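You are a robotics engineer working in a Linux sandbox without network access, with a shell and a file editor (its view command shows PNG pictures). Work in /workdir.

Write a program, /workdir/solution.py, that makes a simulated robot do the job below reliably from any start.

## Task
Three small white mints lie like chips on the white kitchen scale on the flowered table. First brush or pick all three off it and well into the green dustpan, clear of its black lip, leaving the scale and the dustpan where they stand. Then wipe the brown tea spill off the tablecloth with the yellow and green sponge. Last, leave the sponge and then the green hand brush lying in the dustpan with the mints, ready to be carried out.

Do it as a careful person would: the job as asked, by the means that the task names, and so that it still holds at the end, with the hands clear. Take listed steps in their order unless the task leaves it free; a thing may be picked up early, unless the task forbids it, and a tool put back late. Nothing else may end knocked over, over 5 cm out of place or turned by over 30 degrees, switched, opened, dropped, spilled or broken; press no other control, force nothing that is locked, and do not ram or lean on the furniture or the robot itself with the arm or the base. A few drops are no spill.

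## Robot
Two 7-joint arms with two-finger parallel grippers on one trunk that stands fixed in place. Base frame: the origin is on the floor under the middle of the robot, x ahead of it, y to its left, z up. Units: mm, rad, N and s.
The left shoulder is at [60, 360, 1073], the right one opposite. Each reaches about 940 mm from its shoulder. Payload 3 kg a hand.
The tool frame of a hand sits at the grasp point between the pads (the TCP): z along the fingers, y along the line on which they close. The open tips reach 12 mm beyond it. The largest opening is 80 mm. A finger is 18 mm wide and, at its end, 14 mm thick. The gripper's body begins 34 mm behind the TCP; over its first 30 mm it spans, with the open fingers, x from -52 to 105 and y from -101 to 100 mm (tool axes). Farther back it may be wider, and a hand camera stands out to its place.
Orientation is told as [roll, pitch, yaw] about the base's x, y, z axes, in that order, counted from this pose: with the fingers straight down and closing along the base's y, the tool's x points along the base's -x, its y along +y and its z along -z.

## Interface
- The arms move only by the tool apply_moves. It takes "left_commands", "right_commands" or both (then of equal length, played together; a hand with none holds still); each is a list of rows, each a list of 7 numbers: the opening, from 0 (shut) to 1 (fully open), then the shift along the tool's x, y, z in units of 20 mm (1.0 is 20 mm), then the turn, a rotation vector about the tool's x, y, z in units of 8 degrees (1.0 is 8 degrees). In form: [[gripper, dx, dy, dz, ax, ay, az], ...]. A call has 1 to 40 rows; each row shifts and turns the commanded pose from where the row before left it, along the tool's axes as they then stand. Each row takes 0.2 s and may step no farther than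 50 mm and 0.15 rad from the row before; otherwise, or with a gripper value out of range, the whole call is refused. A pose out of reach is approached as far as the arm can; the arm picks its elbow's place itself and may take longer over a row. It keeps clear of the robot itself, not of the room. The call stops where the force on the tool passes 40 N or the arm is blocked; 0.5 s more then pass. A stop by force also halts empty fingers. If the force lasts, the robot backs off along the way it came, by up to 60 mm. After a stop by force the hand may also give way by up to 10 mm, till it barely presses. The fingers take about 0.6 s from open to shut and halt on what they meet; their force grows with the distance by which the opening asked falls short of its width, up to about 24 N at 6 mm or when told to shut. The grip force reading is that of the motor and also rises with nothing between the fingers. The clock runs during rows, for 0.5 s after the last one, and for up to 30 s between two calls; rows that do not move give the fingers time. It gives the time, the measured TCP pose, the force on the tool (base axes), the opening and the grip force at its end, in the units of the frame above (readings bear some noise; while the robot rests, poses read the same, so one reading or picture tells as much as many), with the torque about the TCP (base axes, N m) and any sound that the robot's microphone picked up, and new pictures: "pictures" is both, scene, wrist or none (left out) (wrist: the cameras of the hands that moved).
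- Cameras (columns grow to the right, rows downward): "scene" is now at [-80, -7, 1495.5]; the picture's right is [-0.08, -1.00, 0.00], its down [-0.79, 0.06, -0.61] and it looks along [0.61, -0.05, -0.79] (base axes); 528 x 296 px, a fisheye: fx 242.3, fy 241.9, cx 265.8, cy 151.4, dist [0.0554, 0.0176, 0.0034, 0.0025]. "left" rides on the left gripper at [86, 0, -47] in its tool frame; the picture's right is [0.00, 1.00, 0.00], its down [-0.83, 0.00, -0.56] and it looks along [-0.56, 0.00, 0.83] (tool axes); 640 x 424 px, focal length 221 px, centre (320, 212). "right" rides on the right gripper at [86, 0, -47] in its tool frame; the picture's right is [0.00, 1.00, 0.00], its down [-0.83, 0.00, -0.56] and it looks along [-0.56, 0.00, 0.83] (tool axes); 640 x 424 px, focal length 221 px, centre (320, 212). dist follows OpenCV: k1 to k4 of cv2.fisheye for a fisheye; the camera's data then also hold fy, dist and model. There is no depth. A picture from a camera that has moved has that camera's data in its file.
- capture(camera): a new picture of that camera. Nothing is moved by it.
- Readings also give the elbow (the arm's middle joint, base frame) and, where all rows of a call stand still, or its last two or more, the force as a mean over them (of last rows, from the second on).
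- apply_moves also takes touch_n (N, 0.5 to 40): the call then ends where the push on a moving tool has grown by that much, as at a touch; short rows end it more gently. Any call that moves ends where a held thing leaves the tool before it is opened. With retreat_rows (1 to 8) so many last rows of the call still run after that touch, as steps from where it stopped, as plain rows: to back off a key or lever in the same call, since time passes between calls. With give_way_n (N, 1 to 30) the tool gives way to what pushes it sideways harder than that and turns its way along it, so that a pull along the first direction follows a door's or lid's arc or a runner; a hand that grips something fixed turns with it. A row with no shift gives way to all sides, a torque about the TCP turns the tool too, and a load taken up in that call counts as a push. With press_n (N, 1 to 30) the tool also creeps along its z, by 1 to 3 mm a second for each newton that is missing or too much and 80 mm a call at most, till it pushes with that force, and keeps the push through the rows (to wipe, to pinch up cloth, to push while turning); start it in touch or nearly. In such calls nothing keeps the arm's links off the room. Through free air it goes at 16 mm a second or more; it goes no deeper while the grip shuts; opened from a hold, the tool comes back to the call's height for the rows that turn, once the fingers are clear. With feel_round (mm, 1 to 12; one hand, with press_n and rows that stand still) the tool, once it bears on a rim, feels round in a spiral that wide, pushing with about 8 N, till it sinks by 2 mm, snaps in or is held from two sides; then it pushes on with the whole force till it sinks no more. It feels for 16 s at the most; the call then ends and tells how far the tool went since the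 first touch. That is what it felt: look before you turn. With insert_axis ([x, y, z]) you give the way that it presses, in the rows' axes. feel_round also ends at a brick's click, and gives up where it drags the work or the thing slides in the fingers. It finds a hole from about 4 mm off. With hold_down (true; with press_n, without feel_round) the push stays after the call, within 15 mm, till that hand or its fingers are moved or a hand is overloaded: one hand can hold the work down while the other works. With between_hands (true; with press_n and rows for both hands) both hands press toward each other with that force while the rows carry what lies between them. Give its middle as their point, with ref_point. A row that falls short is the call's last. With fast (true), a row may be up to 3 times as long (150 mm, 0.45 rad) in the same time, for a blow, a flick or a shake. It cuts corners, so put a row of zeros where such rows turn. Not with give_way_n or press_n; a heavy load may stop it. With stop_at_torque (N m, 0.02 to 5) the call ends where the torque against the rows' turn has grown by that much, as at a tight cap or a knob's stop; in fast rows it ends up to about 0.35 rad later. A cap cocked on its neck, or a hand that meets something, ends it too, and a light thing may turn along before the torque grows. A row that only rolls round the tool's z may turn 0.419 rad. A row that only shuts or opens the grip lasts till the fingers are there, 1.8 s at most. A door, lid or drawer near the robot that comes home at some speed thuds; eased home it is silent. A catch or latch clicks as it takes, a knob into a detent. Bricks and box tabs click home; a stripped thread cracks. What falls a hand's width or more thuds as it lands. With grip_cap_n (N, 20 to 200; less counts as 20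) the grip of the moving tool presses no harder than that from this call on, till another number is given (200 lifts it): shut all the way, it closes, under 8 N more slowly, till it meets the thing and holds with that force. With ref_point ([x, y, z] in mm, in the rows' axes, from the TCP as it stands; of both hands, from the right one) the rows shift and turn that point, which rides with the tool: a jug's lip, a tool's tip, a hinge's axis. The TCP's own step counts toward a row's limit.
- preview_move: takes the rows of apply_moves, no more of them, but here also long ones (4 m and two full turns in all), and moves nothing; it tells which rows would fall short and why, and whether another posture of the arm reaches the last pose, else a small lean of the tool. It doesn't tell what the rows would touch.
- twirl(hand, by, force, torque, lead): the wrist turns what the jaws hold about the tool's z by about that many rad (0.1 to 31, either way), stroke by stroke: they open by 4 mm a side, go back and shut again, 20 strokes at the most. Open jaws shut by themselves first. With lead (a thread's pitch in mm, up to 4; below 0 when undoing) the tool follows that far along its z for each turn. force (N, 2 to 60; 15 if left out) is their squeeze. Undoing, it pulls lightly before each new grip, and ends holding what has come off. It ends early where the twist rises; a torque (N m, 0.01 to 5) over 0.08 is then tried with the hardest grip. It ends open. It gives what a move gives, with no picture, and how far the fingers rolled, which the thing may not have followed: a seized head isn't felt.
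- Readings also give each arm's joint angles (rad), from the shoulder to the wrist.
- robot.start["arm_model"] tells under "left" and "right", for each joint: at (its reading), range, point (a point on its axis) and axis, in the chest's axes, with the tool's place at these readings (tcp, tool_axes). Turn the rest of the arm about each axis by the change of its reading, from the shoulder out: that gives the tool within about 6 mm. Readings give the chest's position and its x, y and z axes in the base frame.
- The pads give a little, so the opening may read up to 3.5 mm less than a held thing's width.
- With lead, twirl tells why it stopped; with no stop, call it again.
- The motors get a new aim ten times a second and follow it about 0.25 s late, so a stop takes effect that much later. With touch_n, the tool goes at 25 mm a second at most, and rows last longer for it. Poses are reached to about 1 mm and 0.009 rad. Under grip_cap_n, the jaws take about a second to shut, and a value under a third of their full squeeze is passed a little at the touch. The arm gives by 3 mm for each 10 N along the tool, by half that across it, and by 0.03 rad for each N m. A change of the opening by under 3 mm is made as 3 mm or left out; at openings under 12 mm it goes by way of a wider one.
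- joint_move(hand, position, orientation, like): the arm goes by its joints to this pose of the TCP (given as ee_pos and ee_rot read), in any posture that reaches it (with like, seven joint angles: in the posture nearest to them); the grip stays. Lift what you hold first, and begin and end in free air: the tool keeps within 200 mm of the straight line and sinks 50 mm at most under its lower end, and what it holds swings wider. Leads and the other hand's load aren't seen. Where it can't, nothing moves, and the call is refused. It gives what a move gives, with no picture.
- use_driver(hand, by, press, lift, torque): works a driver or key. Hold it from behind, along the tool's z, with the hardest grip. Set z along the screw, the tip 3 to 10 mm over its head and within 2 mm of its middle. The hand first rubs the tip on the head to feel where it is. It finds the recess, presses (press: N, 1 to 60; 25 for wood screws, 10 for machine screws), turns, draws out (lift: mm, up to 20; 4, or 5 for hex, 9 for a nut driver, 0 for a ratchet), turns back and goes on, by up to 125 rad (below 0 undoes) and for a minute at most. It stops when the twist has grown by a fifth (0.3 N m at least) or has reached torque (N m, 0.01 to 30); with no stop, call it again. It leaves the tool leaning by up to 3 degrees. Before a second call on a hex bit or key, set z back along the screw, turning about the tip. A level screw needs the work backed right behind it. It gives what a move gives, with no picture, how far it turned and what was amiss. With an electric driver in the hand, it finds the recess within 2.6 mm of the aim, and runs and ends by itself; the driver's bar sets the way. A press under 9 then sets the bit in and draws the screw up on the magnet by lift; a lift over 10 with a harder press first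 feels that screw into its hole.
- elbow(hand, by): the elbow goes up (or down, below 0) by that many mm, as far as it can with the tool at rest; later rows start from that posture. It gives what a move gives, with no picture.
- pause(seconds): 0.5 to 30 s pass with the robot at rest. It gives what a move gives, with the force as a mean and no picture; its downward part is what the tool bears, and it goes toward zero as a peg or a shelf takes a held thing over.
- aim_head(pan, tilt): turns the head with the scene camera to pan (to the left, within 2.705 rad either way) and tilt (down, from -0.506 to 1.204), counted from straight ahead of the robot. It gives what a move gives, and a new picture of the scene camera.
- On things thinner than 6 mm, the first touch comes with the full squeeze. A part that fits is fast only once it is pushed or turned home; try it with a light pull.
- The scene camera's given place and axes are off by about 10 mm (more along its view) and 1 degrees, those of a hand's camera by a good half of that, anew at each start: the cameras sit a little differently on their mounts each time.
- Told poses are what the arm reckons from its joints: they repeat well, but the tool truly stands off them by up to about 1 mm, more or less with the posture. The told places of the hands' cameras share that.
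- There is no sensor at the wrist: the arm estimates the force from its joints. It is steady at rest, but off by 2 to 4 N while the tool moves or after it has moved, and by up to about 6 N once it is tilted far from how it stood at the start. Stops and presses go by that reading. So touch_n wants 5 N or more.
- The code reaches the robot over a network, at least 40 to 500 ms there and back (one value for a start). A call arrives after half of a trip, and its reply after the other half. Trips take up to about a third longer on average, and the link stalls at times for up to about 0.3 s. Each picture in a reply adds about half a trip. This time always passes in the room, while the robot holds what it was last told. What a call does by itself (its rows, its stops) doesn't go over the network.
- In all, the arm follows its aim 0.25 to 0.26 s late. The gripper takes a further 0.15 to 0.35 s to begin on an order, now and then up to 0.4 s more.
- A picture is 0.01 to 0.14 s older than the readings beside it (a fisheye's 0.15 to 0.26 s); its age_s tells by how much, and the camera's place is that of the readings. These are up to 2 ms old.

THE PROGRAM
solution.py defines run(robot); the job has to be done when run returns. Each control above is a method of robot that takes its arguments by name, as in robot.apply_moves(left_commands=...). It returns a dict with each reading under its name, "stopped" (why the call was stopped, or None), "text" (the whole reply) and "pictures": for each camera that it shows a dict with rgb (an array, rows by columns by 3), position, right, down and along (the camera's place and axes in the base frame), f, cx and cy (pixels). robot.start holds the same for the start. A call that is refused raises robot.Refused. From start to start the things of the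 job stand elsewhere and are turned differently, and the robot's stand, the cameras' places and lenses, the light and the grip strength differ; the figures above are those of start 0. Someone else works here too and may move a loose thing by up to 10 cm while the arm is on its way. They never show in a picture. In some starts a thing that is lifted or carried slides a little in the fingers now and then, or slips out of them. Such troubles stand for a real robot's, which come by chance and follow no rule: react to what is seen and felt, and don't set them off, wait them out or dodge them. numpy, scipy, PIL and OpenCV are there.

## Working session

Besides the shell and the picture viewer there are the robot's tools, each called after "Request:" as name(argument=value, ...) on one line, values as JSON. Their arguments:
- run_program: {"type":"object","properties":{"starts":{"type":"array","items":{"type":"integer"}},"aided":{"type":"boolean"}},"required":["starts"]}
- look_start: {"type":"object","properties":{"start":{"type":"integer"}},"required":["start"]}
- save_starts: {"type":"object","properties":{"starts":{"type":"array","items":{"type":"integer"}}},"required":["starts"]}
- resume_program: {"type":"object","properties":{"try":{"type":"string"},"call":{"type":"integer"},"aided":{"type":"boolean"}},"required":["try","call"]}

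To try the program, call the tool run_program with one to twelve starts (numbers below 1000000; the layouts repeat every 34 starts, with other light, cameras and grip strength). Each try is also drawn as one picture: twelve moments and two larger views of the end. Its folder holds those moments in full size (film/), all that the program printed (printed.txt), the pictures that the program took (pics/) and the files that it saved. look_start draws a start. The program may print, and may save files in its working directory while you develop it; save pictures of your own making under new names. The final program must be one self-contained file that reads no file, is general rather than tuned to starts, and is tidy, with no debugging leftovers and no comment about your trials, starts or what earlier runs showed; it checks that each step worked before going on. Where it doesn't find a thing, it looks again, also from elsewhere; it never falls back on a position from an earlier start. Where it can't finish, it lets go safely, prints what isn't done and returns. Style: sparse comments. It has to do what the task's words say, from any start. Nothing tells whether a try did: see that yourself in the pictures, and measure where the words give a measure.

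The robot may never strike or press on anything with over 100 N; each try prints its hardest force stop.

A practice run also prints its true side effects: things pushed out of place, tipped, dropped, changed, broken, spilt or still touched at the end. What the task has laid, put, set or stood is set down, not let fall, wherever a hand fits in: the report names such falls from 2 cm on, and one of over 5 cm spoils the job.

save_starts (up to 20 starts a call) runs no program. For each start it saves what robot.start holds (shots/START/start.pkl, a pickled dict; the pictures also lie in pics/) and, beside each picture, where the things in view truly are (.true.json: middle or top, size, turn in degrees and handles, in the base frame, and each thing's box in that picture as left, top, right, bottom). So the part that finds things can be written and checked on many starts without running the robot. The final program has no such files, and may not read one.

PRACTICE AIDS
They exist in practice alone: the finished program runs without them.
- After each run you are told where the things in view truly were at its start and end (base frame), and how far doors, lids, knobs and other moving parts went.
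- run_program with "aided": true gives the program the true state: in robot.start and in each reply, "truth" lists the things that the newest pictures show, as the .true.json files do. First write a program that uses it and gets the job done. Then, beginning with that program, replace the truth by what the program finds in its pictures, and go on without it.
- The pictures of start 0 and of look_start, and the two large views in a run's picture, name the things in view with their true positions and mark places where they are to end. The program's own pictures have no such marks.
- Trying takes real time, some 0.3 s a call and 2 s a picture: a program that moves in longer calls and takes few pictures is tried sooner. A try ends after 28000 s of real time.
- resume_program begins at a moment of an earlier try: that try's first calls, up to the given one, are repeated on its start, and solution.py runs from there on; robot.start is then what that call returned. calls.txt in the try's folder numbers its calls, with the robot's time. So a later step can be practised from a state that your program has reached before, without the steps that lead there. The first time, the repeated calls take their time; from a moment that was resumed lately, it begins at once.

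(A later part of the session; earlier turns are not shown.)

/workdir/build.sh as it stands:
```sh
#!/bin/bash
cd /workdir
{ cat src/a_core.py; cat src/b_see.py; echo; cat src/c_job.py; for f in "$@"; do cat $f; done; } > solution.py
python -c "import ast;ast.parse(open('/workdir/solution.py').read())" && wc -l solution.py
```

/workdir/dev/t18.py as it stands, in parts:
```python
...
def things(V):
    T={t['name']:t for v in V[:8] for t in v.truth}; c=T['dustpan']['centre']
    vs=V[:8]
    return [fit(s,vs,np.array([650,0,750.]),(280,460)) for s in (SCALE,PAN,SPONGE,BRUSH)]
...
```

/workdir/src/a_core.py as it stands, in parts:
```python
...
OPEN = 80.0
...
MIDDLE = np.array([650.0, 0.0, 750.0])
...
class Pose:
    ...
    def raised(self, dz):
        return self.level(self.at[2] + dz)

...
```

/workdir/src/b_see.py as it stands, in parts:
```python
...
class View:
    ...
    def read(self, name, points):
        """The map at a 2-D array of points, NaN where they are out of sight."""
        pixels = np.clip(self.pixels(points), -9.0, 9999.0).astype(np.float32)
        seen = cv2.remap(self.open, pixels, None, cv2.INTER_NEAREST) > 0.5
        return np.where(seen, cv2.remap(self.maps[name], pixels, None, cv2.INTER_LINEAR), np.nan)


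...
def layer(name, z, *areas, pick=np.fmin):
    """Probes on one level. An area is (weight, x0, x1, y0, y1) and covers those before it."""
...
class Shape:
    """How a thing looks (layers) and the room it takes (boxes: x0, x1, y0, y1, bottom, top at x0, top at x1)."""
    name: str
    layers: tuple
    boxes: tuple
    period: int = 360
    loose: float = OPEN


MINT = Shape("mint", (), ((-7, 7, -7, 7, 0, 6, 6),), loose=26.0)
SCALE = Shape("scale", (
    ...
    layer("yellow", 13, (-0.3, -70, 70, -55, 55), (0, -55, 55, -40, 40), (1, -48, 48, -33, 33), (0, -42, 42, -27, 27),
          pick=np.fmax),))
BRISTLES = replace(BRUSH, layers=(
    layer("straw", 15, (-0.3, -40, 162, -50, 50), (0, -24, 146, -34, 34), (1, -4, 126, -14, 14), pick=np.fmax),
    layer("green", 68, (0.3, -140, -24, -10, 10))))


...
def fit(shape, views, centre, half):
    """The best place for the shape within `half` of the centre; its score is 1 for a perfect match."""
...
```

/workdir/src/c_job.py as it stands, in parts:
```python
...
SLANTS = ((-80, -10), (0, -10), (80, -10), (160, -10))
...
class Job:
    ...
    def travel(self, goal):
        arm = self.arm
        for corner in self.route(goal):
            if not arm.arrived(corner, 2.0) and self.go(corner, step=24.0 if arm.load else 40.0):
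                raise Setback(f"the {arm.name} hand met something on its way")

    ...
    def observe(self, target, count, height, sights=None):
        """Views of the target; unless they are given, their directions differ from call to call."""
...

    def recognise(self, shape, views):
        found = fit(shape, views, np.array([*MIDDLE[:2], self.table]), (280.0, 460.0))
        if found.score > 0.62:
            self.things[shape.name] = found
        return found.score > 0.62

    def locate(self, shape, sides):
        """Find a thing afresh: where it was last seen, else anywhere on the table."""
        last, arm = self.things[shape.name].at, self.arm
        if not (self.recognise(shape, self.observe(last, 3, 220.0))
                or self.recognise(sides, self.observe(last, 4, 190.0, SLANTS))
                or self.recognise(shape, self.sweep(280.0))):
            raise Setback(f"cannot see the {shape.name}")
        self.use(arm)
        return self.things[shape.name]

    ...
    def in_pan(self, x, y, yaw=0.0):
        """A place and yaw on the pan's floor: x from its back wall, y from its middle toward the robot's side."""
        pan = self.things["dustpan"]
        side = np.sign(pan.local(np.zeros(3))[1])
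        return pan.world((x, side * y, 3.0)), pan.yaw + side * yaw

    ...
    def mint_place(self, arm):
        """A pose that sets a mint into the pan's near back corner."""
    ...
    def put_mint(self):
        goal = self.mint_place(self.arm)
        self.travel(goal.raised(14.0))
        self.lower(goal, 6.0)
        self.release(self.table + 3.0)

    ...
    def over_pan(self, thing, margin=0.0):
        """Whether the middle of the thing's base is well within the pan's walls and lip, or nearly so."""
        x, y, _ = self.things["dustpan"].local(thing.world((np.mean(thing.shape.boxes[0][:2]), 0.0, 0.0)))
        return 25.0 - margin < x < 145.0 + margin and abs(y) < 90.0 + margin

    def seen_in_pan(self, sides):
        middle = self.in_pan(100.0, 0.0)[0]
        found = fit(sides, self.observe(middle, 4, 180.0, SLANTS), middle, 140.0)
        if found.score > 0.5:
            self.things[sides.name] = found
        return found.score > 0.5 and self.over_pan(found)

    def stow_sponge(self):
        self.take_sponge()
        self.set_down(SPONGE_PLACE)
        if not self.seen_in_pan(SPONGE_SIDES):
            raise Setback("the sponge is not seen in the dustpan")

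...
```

```bash
cd /workdir; tail -c +29001 src/c_job.py; echo ------; cat dev/inject.py; echo -----; cat dev/hook.py
```

```text
------

# ---- injected slips ----
_INJ=dict(rng=None,done={})
_WANT=dict(mint=1,sponge=1,brush=1)
_send2=Arm.send
def _s2(self,rows,**o):
    if _INJ['rng'] is None: _INJ['rng']=np.random.default_rng(int(abs(self.robot.start['left_ee_pos'][0])*10+abs(self.robot.start['right_ee_pos'][1])*1000))
    rng=_INJ['rng']; name=self.load and self.load.thing.shape.name
    if name and not o and len(rows)>5 and _INJ['done'].get(name,0)<_WANT[name] and self.pose.at[2]>self.load.grasp.at[2]+5 and rng.random()<0.6 and (name!='sponge' or _INJ.get('wiped')):
        _INJ['done'][name]=_INJ['done'].get(name,0)+1
        k=int(rng.integers(0,len(rows)-3)); op=self.load.thing.shape.loose/80
        new=[list(r) for r in rows[:k+4]]
        for r in new[k:]: r[0]=op
        print('INJECT',name,k,len(rows))
        _send2(self,new); _send2(self,[[op]+[0.]*6]*3); _send2(self,[self.still])
        return 'the held thing left the tool'
    return _send2(self,rows,**o)
Arm.send=_s2
_w=Job.wipe
def _w2(self):
    _w(self); _INJ['wiped']=True
Job.wipe=_w2
-----


# ---- dev hook ----
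import pickle as _pk, time as _tm
_DEV=dict(views=[],truth=None)
def _fmt(p): return '(%.0f %.0f %.1f) yaw %.0f pitch %.0f'%(*p.at,p.yaw,p.pitch)
def _tr(names=('mint','sponge','hand brush','dustpan')):
    T=_DEV['truth'] or []
    return [(t['name'][:6],t['centre'],t.get('yaw'),t.get('tilt')) for t in T if t['name'] in names]
_send=Arm.send
def _s(self,rows,**o):
    t=_tm.time(); r=_send(self,rows,**o); d=self.reading
    print('  %6.1f %s %d rows %s -> %s gap %.1f gf %.1f F %s %s [%.0fs]'%(d['time'],self.name[0],len(rows),o or '',_fmt(self.pose),self.gap,self.read('grip_force'),self.read('wrist_force'),('STOP '+r[:90]) if r else 'elb %.0f'%self.read('elbow')[2],_tm.time()-t))
    return r
Arm.send=_s
def _look(self):
    r=self.robot.capture(camera=self.name); pic=r['pictures'][self.name]
    _DEV['truth']=r.get('truth')
    ld=self.load and dict(shape=self.load.thing.shape.name,at=self.load.thing.at,yaw=self.load.thing.yaw,g=(self.load.grasp.at,self.load.grasp.yaw,self.load.grasp.pitch))
    _DEV['views'].append(dict(arm=self.name,pic=pic,gap=self.gap,at=self.pose.at,yaw=self.pose.yaw,axes=self.axes,truth=r.get('truth'),load=ld,mount=self.mount,tag=''))
    print('  look',len(_DEV['views'])-1,_tr())
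    return View(self,pic)
Arm.look=_look
def _wrapf(name,show):
    f=globals()[name]
    def g(*a,**k):
        t=_tm.time(); r=f(*a,**k); print(' *',name,show(r),'[%.1fs]'%(_tm.time()-t)); return r
    globals()[name]=g
_wrapf('fit',lambda r:(r.shape.name,r.at.round(1).tolist(),round(r.yaw,1),round(r.score,2)))
_wrapf('find_mints',lambda r:[(m.at.round(1).tolist(),round(m.score,3)) for m in r])
_wrapf('find_spill',lambda r:None if r is None else (len(r),r.min(0).round().tolist(),r.max(0).round().tolist()))
_wrapf('calibrate',lambda r:r)
_wrapf('still_there',lambda r:r)
_wrapf('mint_gone',lambda r:r)
def _wrapm(name,show):
    f=getattr(Job,name)
    def g(*a,**k):
        t=_tm.time(); r=f(*a,**k); print(' *',name,show(r),'[%.1fs]'%(_tm.time()-t)); return r
    setattr(Job,name,g)
_wrapm('plan_strokes',lambda r:[(_fmt(a),_fmt(b)) for a,b in r])
_wrapm('tea_left',len)
_ch=Job.choose
def _choose(self,arm,options,gap,floor,load=None,*a,**k):
    t=_tm.time(); r=_ch(self,arm,options,gap,floor,load,*a,**k)
    print(' * choose',arm.name,r and (_fmt(r),'room %.1f slack %.0f'%(self.room([r],gap,floor,load)[0],arm.slack(r))),'[%.1fs]'%(_tm.time()-t)); return r
Job.choose=_choose
_run=run
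def run(robot):
    try: _run(robot)
    finally:
        _pk.dump(_DEV['views'],open('views.pkl','wb')); _LOG.close()
import builtins as _bi
_LOG=open('log.txt','w')
def print(*a):
    _bi.print(*a,file=_LOG,flush=True)
    if not str(a[0]).startswith((' ','Done')): _bi.print(*a)
```

```bash
cd /workdir; cat dev/sub.py; python - <<'E'
import sys; sys.path.insert(0,'dev')
import re
p='src/b_see.py'; s=open(p).read()
s=s.replace('''    loose: float = OPEN

''','''    loose: float = OPEN
    least: float = 0.62

''',1)
s=s.replace('''          pick=np.fmax),))
''','''          pick=np.fmax),), least=0.5)
''',1)
s=s.replace('''    layer("green", 68, (0.3, -140, -24, -10, 10))))
''','''    layer("green", 68, (0.3, -140, -24, -10, 10))), least=0.78)
''',1)
open(p,'w').write(s)
p='src/c_job.py'; s=open(p).read()
old=s[s.index('    def recognise('):s.index('    def locate(')]
new='''    def recognise(self, shape, views, centre=MIDDLE, half=(280.0, 460.0)):
        found = fit(shape, views, np.array([*centre[:2], self.table]), half)
        if found.score > shape.least:
            self.things[shape.name] = found
        return found.score > shape.least

'''
s=s.replace(old,new)
old=s[s.index('    def seen_in_pan('):s.index('    def stow_sponge(')]
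new='''    def seen_in_pan(self, sides):
        middle = self.in_pan(100.0, 0.0)[0]
        views = self.observe(middle, 4, 180.0, SLANTS)
        return self.recognise(sides, views, middle, 140.0) and self.over_pan(self.things[sides.name])

'''
s=s.replace(old,new)
s=s.replace('''        goal = self.mint_place(self.arm)
        self.travel(goal.raised(14.0))''','''        goal = self.mint_place(self.arm)
        self.travel(goal.raised(14.0))''')
open(p,'w').write(s)
E
./build.sh dev/hook.py dev/inject.py
```

```text
def sub(f,*pairs):
    f='/workdir/'+f
    s=open(f).read()
    for a,b in pairs:
        assert s.count(a)==1,(f,a,s.count(a))
        s=s.replace(a,b)
    open(f,'w').write(s)
def between(f,a,b,new):
    f='/workdir/'+f
    s=open(f).read(); i=s.index(a); j=s.index(b,i) if b else len(s)
    open(f,'w').write(s[:i]+new+s[j:])
1105 solution.py
```

Request:
run_program(starts=[34,35,36,37,38,39,40,41], aided=true)

```text
start 34: the program ran to its end; ended at 105 s after 51 calls; force stops 0; side effects: sponge was laid on the spill, not wiped over it; mint was let fall 4 cm into its place; picture: runs/014_start34/film.png
truly, at the start (base frame, mm): mint middle [644.0, -202.0, 771.0], turned 49.0 degrees; dustpan middle [600.0, 142.0, 782.0], turned 90.0 degrees; mint middle [654.0, -320.0, 771.0], turned -12.0 degrees; mint middle [530.0, -259.0, 771.0], turned -151.0 degrees; sponge middle [520.0, -80.0, 766.0]; hand brush middle [800.0, 10.0, 789.0], turned 90.0 degrees; kitchen scale middle [620.0, -260.0, 759.0], turned 90.0 degrees; kitchen scale tare button middle [706.0, -205.0, 769.0], slid to -0.0 (shut 0.0, open 2.0); plastic bag middle [834.0, -465.0, 760.0]; single paper bucket middle [903.0, -241.0, 824.0], turned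 101.0 degrees; paper bucket middle [798.0, -650.0, 840.0], turned 90.0 degrees
truly, at the end (base frame, mm): mint middle [548.0, 70.0, 753.0], turned 80.0 degrees; dustpan middle [600.0, 142.0, 782.0], turned 90.0 degrees; mint middle [530.0, -259.0, 771.0], turned -151.0 degrees; sponge middle [520.0, -80.0, 766.0]; hand brush middle [800.0, 10.0, 789.0], turned 90.0 degrees
truly, parts that move: kitchen scale tare button slides from 0 (shut) to 2 (open) mm: -0 at the start, -0 to -0 on the way, -0 at the end
INJECT mint 0 6
Setback: the mint slipped out
Stopped, as a mint lies where the hands cannot get at it. Not done: putting the mints in the dustpan; wiping up the tea; leaving the sponge in the dustpan; leaving the brush in the dustpan.

start 35: the program ran to its end; ended at 346 s after 174 calls; force stops 0; side effects: mint was let fall 5 cm into its place; picture: runs/014_start35/film.png
truly, at the start (base frame, mm): mint middle [506.0, -288.0, 771.0], turned -46.0 degrees; dustpan middle [550.0, 192.0, 782.0], turned 90.0 degrees; mint middle [481.0, -175.0, 771.0], turned -128.0 degrees; mint middle [553.0, -135.0, 771.0], turned 148.0 degrees; sponge middle [491.0, -46.0, 766.0]; hand brush middle [750.0, 60.0, 789.0], turned 90.0 degrees; kitchen scale middle [570.0, -210.0, 759.0], turned 90.0 degrees; marker pen middle [800.0, 240.0, 759.0], turned 102.0 degrees; tied handle middle [772.0, 465.0, 836.0]; kitchen scale tare button middle [656.0, -155.0, 769.0], slid to -0.0 (shut 0.0, open 2.0); finished bucket middle [770.0, 465.0, 825.0], turned 160.0 degrees
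truly, at the end (base frame, mm): dustpan middle [550.0, 192.0, 782.0], turned 90.0 degrees; sponge middle [642.0, -26.0, 766.0]; hand brush middle [750.0, 60.0, 789.0], turned 90.0 degrees
truly, parts that move: kitchen scale tare button slides from 0 (shut) to 2 (open) mm: -0 at the start, -0 to -0 on the way, -0 at the end
Setback: the mint slipped out
INJECT mint 2 6
Setback: the mint slipped out
INJECT sponge 1 9
Setback: the sponge slipped out
Stopped, as the sponge lies where the hand cannot get at it. Not done: leaving the sponge in the dustpan; leaving the brush in the dustpan.

start 36: the program ran to its end; ended at 259 s after 115 calls; force stops 0; side effects: sponge was laid on the spill, not wiped over it; picture: runs/014_start36/film.png
truly, at the start (base frame, mm): mint middle [477.0, -151.0, 771.0], turned 64.0 degrees; dustpan middle [550.0, 242.0, 782.0], turned 90.0 degrees; mint middle [555.0, -230.0, 771.0], turned -167.0 degrees; mint middle [605.0, -172.0, 771.0], turned 28.0 degrees; sponge middle [506.0, 13.0, 766.0]; hand brush middle [750.0, 110.0, 789.0], turned 90.0 degrees; kitchen scale middle [570.0, -160.0, 759.0], turned 90.0 degrees; kitchen scale tare button middle [656.0, -105.0, 769.0], slid to -0.0 (shut 0.0, open 2.0); single paper bucket middle [853.0, -141.0, 824.0], turned 101.0 degrees; marker pen middle [800.0, 290.0, 759.0], turned 102.0 degrees; tied handle middle [772.0, 515.0, 836.0]; plastic bag middle [784.0, -365.0, 760.0]; finished bucket middle [770.0, 515.0, 825.0], turned 160.0 degrees; paper bucket middle [748.0, -550.0, 840.0], turned 90.0 degrees; paper bucket middle [748.0, -550.0, 832.0], turned 30.0 degrees; paper bucket middle [748.0, -550.0, 824.0], turned 105.0 degrees
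truly, at the end (base frame, mm): mint middle [478.0, 32.0, 785.0], turned 76.0 degrees; dustpan middle [550.0, 242.0, 782.0], turned 90.0 degrees; mint middle [555.0, -230.0, 771.0], turned -167.0 degrees; mint middle [605.0, -172.0, 771.0], turned 28.0 degrees; sponge middle [506.0, 13.0, 766.0]; hand brush middle [750.0, 110.0, 789.0], turned 90.0 degrees
truly, parts that move: kitchen scale tare button slides from 0 (shut) to 2 (open) mm: -0 at the start, -0 to -0 on the way, -0 at the end
INJECT mint 3 11
Setback: the mint slipped out
Setback: the fingers missed the mint
Setback: the fingers missed the mint
Setback: the fingers missed the mint
Stopped, as a mint lies where the hands cannot get at it. Not done: putting the mints in the dustpan; wiping up the tea; leaving the sponge in the dustpan; leaving the brush in the dustpan.

start 37: the program ran to its end; ended at 101 s after 47 calls; force stops 0; side effects: mint was dropped, not set down; sponge was laid on the spill, not wiped over it; mint was let fall 5 cm into its place; picture: runs/014_start37/film.png
truly, at the start (base frame, mm): mint middle [627.0, -146.0, 771.0], turned 141.0 degrees; dustpan middle [550.0, 192.0, 782.0], turned 90.0 degrees; mint middle [477.0, -187.0, 771.0], turned -30.0 degrees; mint middle [623.0, -216.0, 771.0], turned -126.0 degrees; sponge middle [515.0, -39.0, 766.0]; hand brush middle [750.0, 60.0, 789.0], turned 90.0 degrees; kitchen scale middle [570.0, -210.0, 759.0], turned 90.0 degrees; kitchen scale tare button middle [656.0, -155.0, 769.0], slid to -0.0 (shut 0.0, open 2.0); single paper bucket middle [853.0, -191.0, 824.0], turned 101.0 degrees; marker pen middle [800.0, 240.0, 759.0], turned 102.0 degrees; tied handle middle [772.0, 465.0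, 836.0]; finished bucket middle [770.0, 465.0, 825.0], turned 160.0 degrees; plastic bag middle [784.0, -415.0, 760.0]; long loose string middle [926.0, 156.0, 766.0]; long loose string middle [937.0, 174.0, 762.0]; long loose string middle [928.0, 78.0, 760.0]
truly, at the end (base frame, mm): mint middle [519.0, 90.0, 753.0], turned -140.0 degrees; dustpan middle [550.0, 192.0, 782.0], turned 90.0 degrees; mint middle [477.0, -187.0, 771.0], turned -30.0 degrees; mint middle [623.0, -216.0, 771.0], turned -126.0 degrees; sponge middle [515.0, -39.0, 766.0]; hand brush middle [750.0, 60.0, 789.0], turned 90.0 degrees
truly, parts that move: kitchen scale tare button slides from 0 (shut) to 2 (open) mm: -0 at the start, -0 to -0 on the way, -0 at the end
INJECT mint 4 9
Setback: the mint slipped out
Stopped, as a mint lies where the hands cannot get at it. Not done: putting the mints in the dustpan; wiping up the tea; leaving the sponge in the dustpan; leaving the brush in the dustpan.

start 38: the program ran to its end; ended at 355 s after 171 calls; force stops 0; side effects: none; picture: runs/014_start38/film.png
truly, at the start (base frame, mm): mint middle [556.0, -315.0, 771.0], turned -61.0 degrees; dustpan middle [600.0, 142.0, 782.0], turned 90.0 degrees; mint middle [659.0, -314.0, 771.0], turned 175.0 degrees; mint middle [561.0, -221.0, 771.0], turned 136.0 degrees; sponge middle [488.0, -100.0, 766.0]; hand brush middle [780.0, 111.0, 789.0], turned 94.0 degrees; kitchen scale middle [620.0, -260.0, 759.0], turned 90.0 degrees; kitchen scale tare button middle [706.0, -205.0, 769.0], slid to -0.0 (shut 0.0, open 2.0); single paper bucket middle [903.0, -241.0, 824.0], turned 101.0 degrees; plastic bag middle [834.0, -465.0, 760.0]; tied handle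 middle [822.0, 415.0, 836.0]; paper bucket middle [798.0, -650.0, 840.0], turned 90.0 degrees; paper bucket middle [798.0, -650.0, 832.0], turned 30.0 degrees; marker pen middle [850.0, 190.0, 759.0], turned 102.0 degrees; paper bucket middle [798.0, -650.0, 824.0], turned 105.0 degrees; packing sleeve middle [798.0, -650.0, 845.0]
truly, at the end (base frame, mm): dustpan middle [600.0, 142.0, 782.0], turned 90.0 degrees; sponge middle [716.0, -124.0, 766.0]; hand brush middle [780.0, 111.0, 789.0], turned 94.0 degrees
truly, parts that move: kitchen scale tare button slides from 0 (shut) to 2 (open) mm: -0 at the start, -0 to -0 on the way, -0 at the end
INJECT mint 0 7
Setback: the mint slipped out
Setback: the mint is no longer there
INJECT sponge 1 6
Setback: the sponge slipped out
Stopped, as the sponge lies where the hand cannot get at it. Not done: leaving the sponge in the dustpan; leaving the brush in the dustpan.

start 39: the program ran to its end; ended at 367 s after 158 calls; force stops 0; side effects: sponge was laid on the spill, not wiped over it; picture: runs/014_start39/film.png
truly, at the start (base frame, mm): dustpan middle [500.0, 192.0, 782.0], turned 90.0 degrees; mint middle [569.0, -243.0, 771.0], turned 2.0 degrees; mint middle [523.0, -246.0, 771.0], turned -166.0 degrees; sponge middle [455.0, -52.0, 766.0]; hand brush middle [678.0, 130.0, 789.0], turned -87.0 degrees; single paper bucket middle [803.0, -192.0, 824.0], turned 100.0 degrees; kitchen scale middle [520.0, -210.0, 759.0], turned 90.0 degrees; kitchen scale tare button middle [606.0, -155.0, 769.0], slid to -0.0 (shut 0.0, open 2.0); plastic bag middle [734.0, -416.0, 760.0]; paper bucket middle [698.0, -600.0, 840.0], turned 90.0 degrees; paper bucket middle [698.0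, -600.0, 832.0], turned 30.0 degrees; paper bucket middle [698.0, -600.0, 824.0], turned 105.0 degrees; packing sleeve middle [698.0, -600.0, 845.0]; marker pen middle [750.0, 240.0, 759.0], turned 102.0 degrees; tied handle middle [722.0, 464.0, 836.0]; finished bucket middle [720.0, 465.0, 825.0], turned 160.0 degrees
truly, at the end (base frame, mm): mint middle [435.0, 157.0, 759.0], turned -57.0 degrees; dustpan middle [500.0, 192.0, 782.0], turned 90.0 degrees; mint middle [414.0, 240.0, 757.0], turned -14.0 degrees; mint middle [409.0, 209.0, 757.0], turned -46.0 degrees; sponge middle [455.0, -52.0, 766.0]; hand brush middle [678.0, 130.0, 789.0], turned -87.0 degrees; paper bucket middle [698.0, -600.0, 840.0], turned 90.0 degrees; paper bucket middle [698.0, -600.0, 832.0], turned 30.0 degrees; paper bucket middle [698.0, -600.0, 824.0], turned 105.0 degrees; packing sleeve middle [698.0, -600.0, 845.0]
truly, parts that move: kitchen scale tare button slides from 0 (shut) to 2 (open) mm: -0 at the start, -0 to -0 on the way, -0 at the end
INJECT mint 7 12
Setback: the mint slipped out
Stopped, as a mint lies where the hands cannot get at it. Not done: putting the mints in the dustpan; wiping up the tea; leaving the sponge in the dustpan; leaving the brush in the dustpan.

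start 40: the program ran to its end; ended at 115 s after 47 calls; force stops 0; side effects: mint was dropped, not set down; sponge was laid on the spill, not wiped over it; mint was let fall 6 cm into its place; picture: runs/014_start40/film.png
truly, at the start (base frame, mm): mint middle [485.0, -336.0, 771.0], turned -83.0 degrees; dustpan middle [550.0, 142.0, 782.0], turned 90.0 degrees; mint middle [625.0, -182.0, 771.0], turned -56.0 degrees; mint middle [489.0, -241.0, 771.0], turned -119.0 degrees; sponge middle [458.0, -106.0, 766.0]; hand brush middle [727.0, 54.0, 789.0], turned 84.0 degrees; kitchen scale middle [570.0, -260.0, 759.0], turned 90.0 degrees; kitchen scale tare button middle [656.0, -205.0, 769.0], slid to -0.0 (shut 0.0, open 2.0); marker pen middle [800.0, 190.0, 759.0], turned 102.0 degrees; single paper bucket middle [853.0, -242.0, 824.0], turned 100.0 degrees; tied handle middle [772.0, 414.0, 836.0]
truly, at the end (base frame, mm): mint middle [485.0, -336.0, 771.0], turned -83.0 degrees; dustpan middle [550.0, 142.0, 782.0], turned 90.0 degrees; mint middle [515.0, 53.0, 753.0], turned -76.0 degrees; mint middle [489.0, -241.0, 771.0], turned -119.0 degrees; sponge middle [458.0, -106.0, 766.0]; hand brush middle [727.0, 54.0, 789.0], turned 84.0 degrees
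truly, parts that move: kitchen scale tare button slides from 0 (shut) to 2 (open) mm: -0 at the start, -0 to -0 on the way, -0 at the end
INJECT mint 5 9
Setback: the mint slipped out
Stopped, as a mint lies where the hands cannot get at it. Not done: putting the mints in the dustpan; wiping up the tea; leaving the sponge in the dustpan; leaving the brush in the dustpan.

start 41: the program ran to its end; ended at 364 s after 177 calls; force stops 1, the hardest at 40 N; side effects: mint was let fall 4 cm into its place; picture: runs/014_start41/film.png
truly, at the start (base frame, mm): mint middle [545.0, -282.0, 771.0], turned 114.0 degrees; dustpan middle [550.0, 142.0, 782.0], turned 90.0 degrees; mint middle [482.0, -228.0, 771.0], turned -99.0 degrees; mint middle [625.0, -227.0, 771.0], turned 123.0 degrees; sponge middle [470.0, -80.0, 766.0]; hand brush middle [750.0, 9.0, 789.0], turned 90.0 degrees; kitchen scale middle [570.0, -260.0, 759.0], turned 90.0 degrees; kitchen scale tare button middle [656.0, -205.0, 769.0], slid to -0.0 (shut 0.0, open 2.0); single paper bucket middle [853.0, -242.0, 824.0], turned 100.0 degrees; plastic bag middle [784.0, -466.0, 760.0]; paper bucket middle [748.0, -650.0, 840.0], turned 90.0 degrees; paper bucket middle [748.0, -650.0, 832.0], turned 30.0 degrees; paper bucket middle [748.0, -650.0, 824.0], turned 105.0 degrees; packing sleeve middle [748.0, -650.0, 845.0]; marker pen middle [800.0, 190.0, 759.0], turned 102.0 degrees
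truly, at the end (base frame, mm): mint middle [472.0, 199.0, 757.0], turned 130.0 degrees; dustpan middle [550.0, 142.0, 782.0], turned 90.0 degrees; mint middle [478.0, 156.0, 756.0], turned 68.0 degrees; mint middle [458.0, 162.0, 757.0], turned -131.0 degrees; sponge middle [614.0, 63.0, 788.0]; hand brush middle [750.0, 9.0, 789.0], turned 90.0 degrees
truly, parts that move: kitchen scale tare button slides from 0 (shut) to 2 (open) mm: -0 at the start, -0 to -0 on the way, -0 at the end
INJECT mint 1 6
Setback: the mint slipped out
Setback: the mint slipped out
INJECT sponge 1 9
Setback: the sponge slipped out
Stopped, as the sponge lies where the hand cannot get at it. Not done: leaving the sponge in the dustpan; leaving the brush in the dustpan.
```

```bash
cd /workdir; grep -n -B22 -A14 "Setback: the mint slipped" runs/014_start35/log.txt | cut -c1-230 | head -90
```

```text
24- * find_spill (494, [596.0, -66.0, 751.0], [668.0, 24.0, 751.0]) [0.4s]
25-Done: finding the things
26-    38.7 r 11 rows  -> (543 -154 920.6) yaw 116 pitch 22 gap 80.1 gf 0.1 F [0.2, 1.0, -2.1] elb 1369 [7s]
27-  look 8 [('mint', [506.0, -288.0, 771.0], -46.0, 0), ('dustpa', [550.0, 192.0, 782.0], 90.0, 0), ('mint', [481.0, -175.0, 771.0], -128.0, 0), ('mint', [553.0, -135.0, 771.0], 148.0, 0), ('sponge', [491.0, -46.0, 766.0], None, 
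28-    41.8 r 12 rows  -> (569 -212 921.0) yaw 56 pitch 0 gap 80.1 gf 0.0 F [0.4, 1.2, -1.3] elb 1371 [4s]
29-  look 9 [('mint', [506.0, -288.0, 771.0], -46.0, 0), ('dustpa', [550.0, 192.0, 782.0], 90.0, 0), ('mint', [481.0, -175.0, 771.0], -128.0, 0), ('mint', [553.0, -135.0, 771.0], 148.0, 0), ('sponge', [491.0, -46.0, 766.0], None, 
30-    46.5 r 20 rows  -> (588 -244 921.5) yaw -64 pitch 14 gap 80.1 gf 0.0 F [-0.7, 0.8, 0.7] elb 1362 [5s]
31-  look 10 [('mint', [506.0, -288.0, 771.0], -46.0, 0), ('dustpa', [550.0, 192.0, 782.0], 90.0, 0), ('mint', [481.0, -175.0, 771.0], -128.0, 0), ('mint', [553.0, -135.0, 771.0], 148.0, 0), ('sponge', [491.0, -46.0, 766.0], None,
32- * find_mints [([506.1, -287.6, 769.1], 0.198), ([552.8, -135.5, 769.1], 0.187), ([481.6, -175.2, 769.1], 0.168)] [0.2s]
33- * choose right ('(553 -136 784.4) yaw 69 pitch 0', 'room 21.3 slack 164') [0.0s]
34- * choose right ('(476 180 769.6) yaw 95 pitch 0', 'room 5.4 slack 118') [0.3s]
35-    52.0 r 22 rows  -> (552 -136 860.3) yaw 69 pitch -0 gap 36.4 gf 0.0 F [0.3, -0.2, -1.4] elb 1345 [5s]
36-    53.2 r 3 rows  -> (553 -135 823.0) yaw 69 pitch -0 gap 36.4 gf 0.1 F [0.7, 0.5, -0.7] elb 1326 [2s]
37-  look 11 [('mint', [506.0, -288.0, 771.0], -46.0, 0), ('dustpa', [550.0, 192.0, 782.0], 90.0, 0), ('mint', [481.0, -175.0, 771.0], -128.0, 0), ('mint', [553.0, -135.0, 771.0], 148.0, 0), ('sponge', [491.0, -46.0, 766.0], None,
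38- * mint_gone False [0.0s]
39-    55.9 r 10 rows {'touch_n': 8.0} -> (552 -136 792.1) yaw 69 pitch -0 gap 36.4 gf 0.2 F [0.2, 0.5, -0.8] elb 1310 [4s]
40-    58.5 r 10 rows {'touch_n': 6.0} -> (553 -136 780.3) yaw 70 pitch 0 gap 36.4 gf 0.1 F [1.7, 0.1, -0.7] elb 1303 [3s]
41-    60.6 r 1 rows {'grip_cap_n': 20.0} -> (553 -136 780.3) yaw 70 pitch 0 gap 10.8 gf 20.3 F [1.7, 0.1, -0.5] elb 1303 [4s]
42- * choose right ('(476 180 769.6) yaw 95 pitch 0', 'room 5.4 slack 118') [0.3s]
43-    62.1 r 3 rows  -> (553 -135 786.9) yaw 70 pitch 0 gap 10.8 gf 19.8 F [-0.1, 0.0, -2.4] elb 1307 [3s]
44-    63.4 r 4 rows  -> (547 -110 787.7) yaw 72 pitch 0 gap 5.9 gf 0.1 F [0.7, -0.2, -1.5] STOP stopped in row 4 (right hand): the held thing left the tool; the commanded pose is now the [4s]
45-    65.0 r 5 rows  -> (547 -111 787.7) yaw 72 pitch 0 gap 0.0 gf 8.9 F [0.6, -0.2, -1.5] elb 1305 [3s]
46:Setback: the mint slipped out
47-    66.2 r 1 rows {'grip_cap_n': 20.0} -> (547 -111 787.7) yaw 72 pitch 0 gap 25.9 gf 0.2 F [0.7, -0.2, -1.5] elb 1305 [2s]
48-    68.1 r 7 rows  -> (547 -111 847.5) yaw 72 pitch 0 gap 25.9 gf 0.2 F [0.4, -0.5, -1.1] elb 1336 [4s]
49-    69.3 r 3 rows  -> (547 -110 861.5) yaw 72 pitch 0 gap 25.9 gf 0.0 F [-0.1, 0.2, -0.3] elb 1342 [2s]
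50-    72.9 r 15 rows  -> (613 -126 921.2) yaw -13 pitch 24 gap 25.9 gf 0.0 F [-0.4, -1.2, 0.0] elb 1304 [5s]
51-  look 12 [('mint', [506.0, -288.0, 771.0], -46.0, 0), ('dustpa', [550.0, 192.0, 782.0], 90.0, 0), ('mint', [481.0, -175.0, 771.0], -128.0, 0), ('mint', [525.0, -105.0, 753.0], -78.0, 180), ('sponge', [491.0, -46.0, 766.0], Non
52-    77.2 r 18 rows  -> (543 -89 921.5) yaw 97 pitch 8 gap 25.9 gf 0.1 F [1.5, 0.4, -0.6] elb 1357 [5s]
53-  look 13 [('mint', [506.0, -288.0, 771.0], -46.0, 0), ('dustpa', [550.0, 192.0, 782.0], 90.0, 0), ('mint', [481.0, -175.0, 771.0], -128.0, 0), ('mint', [525.0, -105.0, 753.0], -78.0, 180), ('sponge', [491.0, -46.0, 766.0], Non
54-    81.1 r 16 rows  -> (491 -117 921.0) yaw 187 pitch 20 gap 25.9 gf 0.0 F [2.3, -0.4, -2.1] elb 1387 [5s]
55-  look 14 [('mint', [506.0, -288.0, 771.0], -46.0, 0), ('dustpa', [550.0, 192.0, 782.0], 90.0, 0), ('mint', [481.0, -175.0, 771.0], -128.0, 0), ('mint', [525.0, -105.0, 753.0], -78.0, 180), ('sponge', [491.0, -46.0, 766.0], Non
56- * find_mints [([524.2, -105.0, 751.1], 0.2), ([481.7, -175.1, 769.1], 0.188)] [0.2s]
57- * choose right ('(524 -105 766.4) yaw 90 pitch 0', 'room 6.9 slack 148') [0.1s]
58- * choose right ('(476 180 769.6) yaw 95 pitch 0', 'room 5.4 slack 118') [0.3s]
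59-    85.7 r 17 rows  -> (524 -105 860.9) yaw 90 pitch 0 gap 36.0 gf 0.1 F [0.4, -1.2, 1.0] elb 1349 [4s]
60-    87.1 r 4 rows  -> (524 -105 804.2) yaw 90 pitch 0 gap 36.0 gf 0.0 F [0.4, -0.9, -1.4] elb 1322 [1s]
61-  look 15 [('mint', [506.0, -288.0, 771.0], -46.0, 0), ('dustpa', [550.0, 192.0, 782.0], 90.0, 0), ('mint', [481.0, -175.0, 771.0], -128.0, 0), ('mint', [525.0, -105.0, 753.0], -78.0, 180), ('sponge', [491.0, -46.0, 766.0], Non
62- * mint_gone False [0.0s]
63-    89.8 r 10 rows {'touch_n': 8.0} -> (524 -105 774.6) yaw 90 pitch 0 gap 36.0 gf 0.1 F [1.6, -0.2, -1.9] elb 1305 [9s]
64-    92.6 r 11 rows {'touch_n': 6.0} -> (525 -105 762.1) yaw 90 pitch 0 gap 36.0 gf 0.0 F [-0.7, 0.3, -1.4] elb 1297 [8s]
65-    94.5 r 1 rows {'grip_cap_n': 20.0} -> (525 -105 762.3) yaw 90 pitch -0 gap 10.8 gf 19.8 F [0.2, -0.7, -1.2] elb 1297 [7s]
66- * choose right ('(476 180 769.6) yaw 95 pitch 0', 'room 5.4 slack 118') [0.3s]
67-    96.2 r 4 rows  -> (525 -105 802.2) yaw 90 pitch -0 gap 10.8 gf 20.0 F [0.7, 0.4, -1.6] elb 1321 [4s]
68-    99.0 r 11 rows  -> (488 106 801.3) yaw 94 pitch 0 gap 10.8 gf 19.3 F [0.0, 1.0, -0.6] elb 1268 [8s]
69-   100.2 r 3 rows  -> (488 107 815.8) yaw 94 pitch -0 gap 10.8 gf 20.0 F [-0.2, 0.2, -1.1] elb 1275 [3s]
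70-INJECT mint 2 6
71-   101.9 r 6 rows  -> (476 180 816.6) yaw 95 pitch -0 gap 25.5 gf 0.1 F [0.5, -0.9, -1.5] elb 1243 [3s]
72-   103.1 r 3 rows  -> (476 180 816.7) yaw 95 pitch -0 gap 25.5 gf 0.1 F [0.5, -0.9, -1.5] elb 1243 [1s]
73-   104.9 r 1 rows  -> (476 180 816.7) yaw 95 pitch -0 gap 0.0 gf 3.5 F [0.6, -1.0, -1.4] elb 1243 [2s]
74-   106.4 r 5 rows  -> (476 180 816.7) yaw 95 pitch -0 gap 0.0 gf 3.8 F [0.6, -1.0, -1.4] elb 1243 [2s]
75:Setback: the mint slipped out
76-   107.6 r 1 rows {'grip_cap_n': 20.0} -> (476 180 816.7) yaw 95 pitch -0 gap 25.9 gf 0.1 F [0.6, -1.0, -1.4] elb 1243 [1s]
77-   109.6 r 7 rows  -> (476 180 876.4) yaw 95 pitch -0 gap 25.9 gf 0.0 F [-0.8, 0.2, -0.9] elb 1272 [2s]
78-   114.8 r 23 rows  -> (349 -500 1080.8) yaw 0 pitch 0 gap 25.9 gf 0.0 F [0.4, 0.2, -1.0] elb 1360 [5s]
79-   117.7 l 12 rows  -> (497 211 920.8) yaw 57 pitch 14 gap 80.1 gf 0.0 F [-0.3, -0.5, 0.8] elb 1386 [4s]
80-  look 16 [('dustpa', [550.0, 192.0, 782.0], 90.0, 0), ('mint', [481.0, -175.0, 771.0], -128.0, 0), ('mint', [478.0, 169.0, 756.0], -74.0, 180), ('sponge', [491.0, -46.0, 766.0], None, None), ('hand b', [750.0, 60.0, 789.0], 90
81-   121.2 l 14 rows  -> (550 148 921.4) yaw -23 pitch 28 gap 80.1 gf 0.1 F [0.0, -1.1, 0.8] elb 1319 [4s]
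82-  look 17 [('dustpa', [550.0, 192.0, 782.0], 90.0, 0), ('mint', [481.0, -175.0, 771.0], -128.0, 0), ('mint', [478.0, 169.0, 756.0], -74.0, 180), ('sponge', [491.0, -46.0, 766.0], None, None), ('hand b', [750.0, 60.0, 789.0], 90
83-   125.3 l 17 rows  -> (442 127 920.6) yaw -124 pitch 22 gap 80.1 gf 0.0 F [0.4, -1.4, 1.6] elb 1390 [5s]
84-  look 18 [('dustpa', [550.0, 192.0, 782.0], 90.0, 0), ('mint', [481.0, -175.0, 771.0], -128.0, 0), ('mint', [478.0, 169.0, 756.0], -74.0, 180), ('sponge', [491.0, -46.0, 766.0], None, None), ('hand b', [750.0, 60.0, 789.0], 90
85- * find_mints [([477.0, 168.3, 754.1], 0.2)] [0.2s]
86- * choose right ('(482 -175 784.4) yaw 69 pitch 0', 'room 51.0 slack 164') [0.0s]
87- * choose right ('(458 210 769.6) yaw 23 pitch 0', 'room 5.5 slack 87') [0.4s]
88-   131.1 l 22 rows  -> (349 501 1078.8) yaw -0 pitch -0 gap 80.1 gf 0.1 F [0.8, -1.6, 0.0] elb 1359 [7s]
89-   134.3 r 13 rows  -> (484 -176 861.2) yaw 68 pitch -0 gap 36.0 gf 0.1 F [0.3, 0.7, -1.6] elb 1374 [4s]
```

```bash
cd /workdir; grep -n -B14 -A10 "Setback: the mint slipped" runs/014_start41/log.txt | cut -c1-230 | tail -32
```

```text
58-  look 12 [('mint', [545.0, -282.0, 771.0], 114.0, 0), ('dustpa', [550.0, 142.0, 782.0], 90.0, 0), ('mint', [478.0, 156.0, 757.0], 68.0, 180), ('mint', [625.0, -227.0, 771.0], 123.0, 0), ('sponge', [470.0, -80.0, 766.0], None, 
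59-    94.3 l 18 rows  -> (474 118 920.6) yaw -98 pitch 8 gap 80.0 gf 0.0 F [3.0, 2.2, 0.1] elb 1383 [5s]
60-  look 13 [('mint', [545.0, -282.0, 771.0], 114.0, 0), ('dustpa', [550.0, 142.0, 782.0], 90.0, 0), ('mint', [478.0, 156.0, 757.0], 68.0, 180), ('mint', [625.0, -227.0, 771.0], 123.0, 0), ('sponge', [470.0, -80.0, 766.0], None, 
61-    98.2 l 15 rows  -> (421 145 920.4) yaw -188 pitch 20 gap 80.0 gf 0.1 F [2.6, 2.0, -1.5] elb 1398 [4s]
62-  look 14 [('mint', [545.0, -282.0, 771.0], 114.0, 0), ('dustpa', [550.0, 142.0, 782.0], 90.0, 0), ('mint', [478.0, 156.0, 757.0], 68.0, 180), ('mint', [625.0, -227.0, 771.0], 123.0, 0), ('sponge', [470.0, -80.0, 766.0], None, 
63- * find_mints [([477.3, 155.7, 753.2], 0.2)] [0.2s]
--
88- * choose right ('(544 -281 783.5) yaw 54 pitch 0', 'room 77.7 slack 164') [0.0s]
89- * choose right ('(470 199 768.7) yaw 76 pitch 0', 'room 5.5 slack 106') [0.7s]
90-   143.3 r 3 rows  -> (458 163 859.8) yaw 165 pitch 0 gap 35.8 gf 0.0 F [0.6, 0.9, 0.8] elb 1270 [2s]
91-   147.5 r 18 rows  -> (542 -282 860.6) yaw 54 pitch 0 gap 35.8 gf 0.0 F [1.5, 2.5, -1.0] elb 1365 [5s]
92-   148.8 r 3 rows  -> (545 -281 821.6) yaw 54 pitch -0 gap 35.8 gf 0.0 F [1.2, 1.2, -0.1] elb 1348 [1s]
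93-  look 16 [('mint', [545.0, -282.0, 771.0], 114.0, 0), ('dustpa', [550.0, 142.0, 782.0], 90.0, 0), ('mint', [478.0, 156.0, 756.0], 68.0, 180), ('sponge', [470.0, -80.0, 766.0], None, None), ('hand b', [750.0, 9.0, 789.0], 90.0,
94- * mint_gone False [0.0s]
95-   151.6 r 10 rows {'touch_n': 8.0} -> (544 -282 792.1) yaw 55 pitch 0 gap 35.8 gf 0.0 F [0.7, 1.3, -0.7] elb 1333 [2s]
96-   154.2 r 11 rows {'touch_n': 6.0} -> (544 -282 780.6) yaw 54 pitch 0 gap 35.8 gf 0.5 F [0.0, 1.5, 1.9] STOP stopped in row 10 (right hand): the force on the tool passed its limit at 40 N (the readin [3s]
97-   156.6 r 1 rows {'grip_cap_n': 20.0} -> (544 -282 780.6) yaw 54 pitch 0 gap 10.8 gf 19.3 F [0.6, 1.1, -0.5] elb 1326 [4s]
98- * choose right ('(470 199 768.7) yaw 76 pitch 0', 'room 5.5 slack 106') [0.6s]
99-   158.5 r 3 rows  -> (544 -282 786.8) yaw 54 pitch 0 gap 10.8 gf 19.2 F [1.7, 0.7, -1.3] elb 1330 [4s]
100-   160.2 r 8 rows  -> (527 -172 787.0) yaw 59 pitch 0 gap 0.0 gf 6.7 F [2.1, 0.3, 1.4] STOP stopped in row 6 (right hand): the held thing left the tool; the commanded pose is now the [4s]
101-   161.8 r 5 rows  -> (527 -172 786.6) yaw 59 pitch 0 gap 0.0 gf 5.9 F [0.7, 0.9, 0.7] elb 1324 [4s]
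102:Setback: the mint slipped out
103-   163.2 r 1 rows {'grip_cap_n': 20.0} -> (527 -172 786.6) yaw 59 pitch 0 gap 26.0 gf 0.0 F [0.4, 1.4, 0.7] elb 1324 [4s]
104-   165.2 r 7 rows  -> (526 -172 847.1) yaw 59 pitch 0 gap 26.0 gf 0.0 F [0.4, 0.7, -0.4] elb 1355 [2s]
105-   166.5 r 3 rows  -> (526 -172 859.9) yaw 59 pitch 0 gap 26.0 gf 0.0 F [0.6, 1.6, -1.4] elb 1360 [1s]
106-   169.5 r 12 rows  -> (495 -119 920.6) yaw 122 pitch 22 gap 26.0 gf 0.0 F [0.2, 0.8, -0.9] elb 1378 [3s]
107-  look 17 [('mint', [526.0, -187.0, 771.0], 118.0, 0), ('dustpa', [550.0, 142.0, 782.0], 90.0, 0), ('mint', [478.0, 156.0, 756.0], 68.0, 180), ('sponge', [470.0, -80.0, 766.0], None, None), ('hand b', [750.0, 9.0, 789.0], 90.0
108-   173.8 r 17 rows  -> (603 -142 919.5) yaw 22 pitch 28 gap 26.0 gf 0.1 F [0.3, 1.3, 0.4] elb 1292 [5s]
109-  look 18 [('mint', [526.0, -187.0, 771.0], 118.0, 0), ('dustpa', [550.0, 142.0, 782.0], 90.0, 0), ('mint', [478.0, 156.0, 756.0], 68.0, 180), ('mint', [458.0, 162.0, 757.0], -131.0, 0), ('sponge', [470.0, -80.0, 766.0], None,
110-   177.4 r 14 rows  -> (548 -205 920.2) yaw -58 pitch 14 gap 26.0 gf 0.1 F [1.2, 0.8, 1.0] elb 1372 [4s]
111-  look 19 [('mint', [526.0, -187.0, 771.0], 118.0, 0), ('dustpa', [550.0, 142.0, 782.0], 90.0, 0), ('mint', [478.0, 156.0, 756.0], 68.0, 180), ('sponge', [470.0, -80.0, 766.0], None, None), ('hand b', [750.0, 9.0, 789.0], 90.0
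112- * find_mints [([525.4, -187.0, 768.2], 0.156)] [0.2s]
```

```bash
cd /workdir; for s in 35 38 41; do echo == $s; grep -A30 "INJECT sponge" runs/014_start$s/log.txt | grep -v "^  look" | cut -c1-200; done; for r in runs/013* runs/014*; do echo $r $(grep -c "INJECT mint" $r/log.txt) $(grep -c "mint slipped" $r/log.txt) $(grep -c "20.0} -> .* gap 10\.[0-9]" $r/log.txt); done
```

```text
== 35
INJECT sponge 1 9
   320.9 l 5 rows  -> (631 32 806.5) yaw -55 pitch -0 gap 73.5 gf 0.0 F [-0.3, 0.8, 0.1] elb 1246 [5s]
   322.1 l 3 rows  -> (631 31 806.3) yaw -55 pitch -0 gap 73.5 gf 0.0 F [-0.3, 0.8, 0.1] elb 1246 [1s]
   323.3 l 1 rows  -> (631 31 806.3) yaw -55 pitch -0 gap 39.5 gf 0.0 F [-0.3, 0.8, 0.0] elb 1246 [1s]
   324.8 l 5 rows  -> (631 31 806.3) yaw -55 pitch -0 gap 39.5 gf 0.1 F [-0.3, 0.9, 0.0] elb 1246 [2s]
Setback: the sponge slipped out
   326.0 l 1 rows {'grip_cap_n': 20.0} -> (631 31 806.3) yaw -55 pitch -0 gap 73.5 gf 0.0 F [-0.2, 0.8, 0.0] elb 1246 [1s]
   328.0 l 7 rows  -> (632 31 866.9) yaw -55 pitch -0 gap 73.5 gf 0.0 F [-1.4, -0.1, 0.9] elb 1275 [2s]
   330.9 l 12 rows  -> (692 26 971.0) yaw 5 pitch 20 gap 73.5 gf 0.0 F [-1.7, -0.6, -0.1] elb 1199 [3s]
   335.2 l 18 rows  -> (636 12 970.9) yaw -101 pitch 8 gap 73.5 gf 0.1 F [0.7, 0.5, -0.2] elb 1295 [4s]
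   338.9 l 15 rows  -> (584 31 970.9) yaw -190 pitch 20 gap 73.5 gf 0.0 F [-0.8, -0.2, 0.8] elb 1347 [3s]
 * fit ('sponge', [641.0, -26.2, 751.1], np.float64(98.4), np.float64(0.9)) [0.0s]
 * choose left None [0.1s]
Stopped, as the sponge lies where the hand cannot get at it. Not done: leaving the sponge in the dustpan; leaving the brush in the dustpan.
   346.1 l 32 rows  -> (350 500 1079.1) yaw -0 pitch -0 gap 73.5 gf 0.1 F [-1.5, -0.5, 1.0] elb 1339 [7s]
== 38
INJECT sponge 1 6
   329.0 l 5 rows  -> (707 -118 802.7) yaw -63 pitch -5 gap 74.2 gf 0.0 F [0.4, 0.9, 1.4] elb 1106 [7s]
   330.3 l 3 rows  -> (707 -118 802.9) yaw -63 pitch -5 gap 74.2 gf 0.0 F [0.4, 0.9, 1.6] elb 1106 [1s]
   331.8 l 1 rows  -> (707 -118 802.9) yaw -63 pitch -5 gap 40.3 gf 0.1 F [0.5, 0.9, 1.5] elb 1106 [2s]
   333.6 l 5 rows  -> (707 -118 802.9) yaw -63 pitch -5 gap 40.3 gf 0.1 F [0.6, 1.0, 1.5] elb 1106 [2s]
Setback: the sponge slipped out
   335.1 l 1 rows {'grip_cap_n': 20.0} -> (707 -118 802.9) yaw -63 pitch -5 gap 74.2 gf 0.1 F [0.5, 0.9, 1.5] elb 1106 [2s]
   337.2 l 7 rows  -> (707 -117 862.7) yaw -63 pitch -5 gap 74.2 gf 0.1 F [1.9, -0.8, -1.5] elb 1142 [2s]
   339.5 l 8 rows  -> (675 -103 970.6) yaw -25 pitch -3 gap 74.2 gf 0.1 F [0.8, 0.4, 0.8] elb 1231 [2s]
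   342.6 l 10 rows  -> (702 -91 970.7) yaw -78 pitch -1 gap 74.2 gf 0.0 F [1.0, 2.2, -1.4] elb 1193 [2s]
   347.6 l 20 rows  -> (654 -103 970.7) yaw -196 pitch 20 gap 74.2 gf 0.1 F [0.8, 1.5, -0.1] elb 1269 [4s]
 * fit ('sponge', [715.0, -124.4, 750.3], np.float64(111.2), np.float64(0.9)) [0.0s]
 * choose left None [0.0s]
Stopped, as the sponge lies where the hand cannot get at it. Not done: leaving the sponge in the dustpan; leaving the brush in the dustpan.
   355.3 l 33 rows  -> (349 499 1080.9) yaw 0 pitch -0 gap 74.2 gf 0.1 F [2.5, 1.7, -0.2] elb 1357 [7s]
== 41
INJECT sponge 1 9
   328.1 l 5 rows  -> (617 134 840.7) yaw -30 pitch 0 gap 74.5 gf 0.1 F [0.9, -1.2, 1.6] elb 1305 [6s]
   329.4 l 3 rows  -> (617 134 840.6) yaw -30 pitch 0 gap 74.5 gf 0.2 F [0.6, -0.9, 1.0] elb 1304 [4s]
   330.6 l 1 rows  -> (617 134 840.9) yaw -30 pitch 0 gap 40.6 gf 0.1 F [0.2, -0.5, 1.1] elb 1304 [6s]
   332.2 l 5 rows  -> (617 134 840.9) yaw -30 pitch 0 gap 40.6 gf 0.0 F [0.3, -0.7, 1.2] elb 1304 [8s]
Setback: the sponge slipped out
   333.5 l 1 rows {'grip_cap_n': 20.0} -> (617 134 840.4) yaw -30 pitch 0 gap 74.5 gf 0.0 F [1.1, 0.1, 2.6] elb 1304 [5s]
   335.5 l 7 rows  -> (616 134 900.2) yaw -30 pitch 0 gap 74.5 gf 0.0 F [2.2, 1.4, -2.0] elb 1330 [3s]
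   338.1 l 10 rows  -> (683 155 970.2) yaw 18 pitch 24 gap 74.5 gf 0.0 F [2.5, 1.4, -1.0] elb 1268 [3s]
   342.6 l 18 rows  -> (618 125 970.8) yaw -92 pitch 8 gap 74.5 gf 0.2 F [2.4, 1.9, -1.6] elb 1341 [4s]
   346.5 l 15 rows  -> (563 136 969.6) yaw -182 pitch 20 gap 74.5 gf 0.1 F [3.1, 0.1, -0.9] elb 1384 [3s]
 * fit ('sponge', [454.4, 121.6, 750.2], np.float64(3.2), np.float64(0.61)) [0.0s]
   348.8 l 7 rows  -> (662 131 940.2) yaw -182 pitch -10 gap 74.5 gf 0.0 F [1.4, 0.6, -0.1] elb 1284 [2s]
   352.4 l 14 rows  -> (626 179 940.4) yaw -102 pitch -10 gap 74.5 gf 0.0 F [2.5, 0.6, -0.5] elb 1344 [3s]
   356.1 l 14 rows  -> (575 151 940.0) yaw -22 pitch -10 gap 74.5 gf 0.1 F [2.4, 2.4, -1.8] elb 1373 [3s]
   359.7 l 14 rows  -> (592 95 940.0) yaw 58 pitch -10 gap 74.5 gf 0.1 F [2.7, 1.8, -0.5] elb 1351 [2s]
 * fit ('sponge', [611.1, 47.1, 750.2], np.float64(173.0), np.float64(0.74)) [0.0s]
 * choose left None [0.1s]
Stopped, as the sponge lies where the hand cannot get at it. Not done: leaving the sponge in the dustpan; leaving the brush in the dustpan.
   364.1 l 17 rows  -> (350 501 1079.4) yaw -0 pitch -0 gap 74.5 gf 0.0 F [0.9, -1.2, -0.5] elb 1353 [4s]
runs/013_start0 2 2 0
runs/013_start11 2 2 4
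runs/013_start13 2 2 2
runs/013_start3 2 2 3
runs/013_start4 2 2 2
runs/013_start5 1 1 1
runs/013_start6 2 2 2
runs/013_start9 1 1 1
runs/014_start34 1 1 1
runs/014_start35 1 2 4
runs/014_start36 1 1 1
runs/014_start37 1 1 1
runs/014_start38 1 1 4
runs/014_start39 1 1 3
runs/014_start40 1 1 1
runs/014_start41 1 2 4
```

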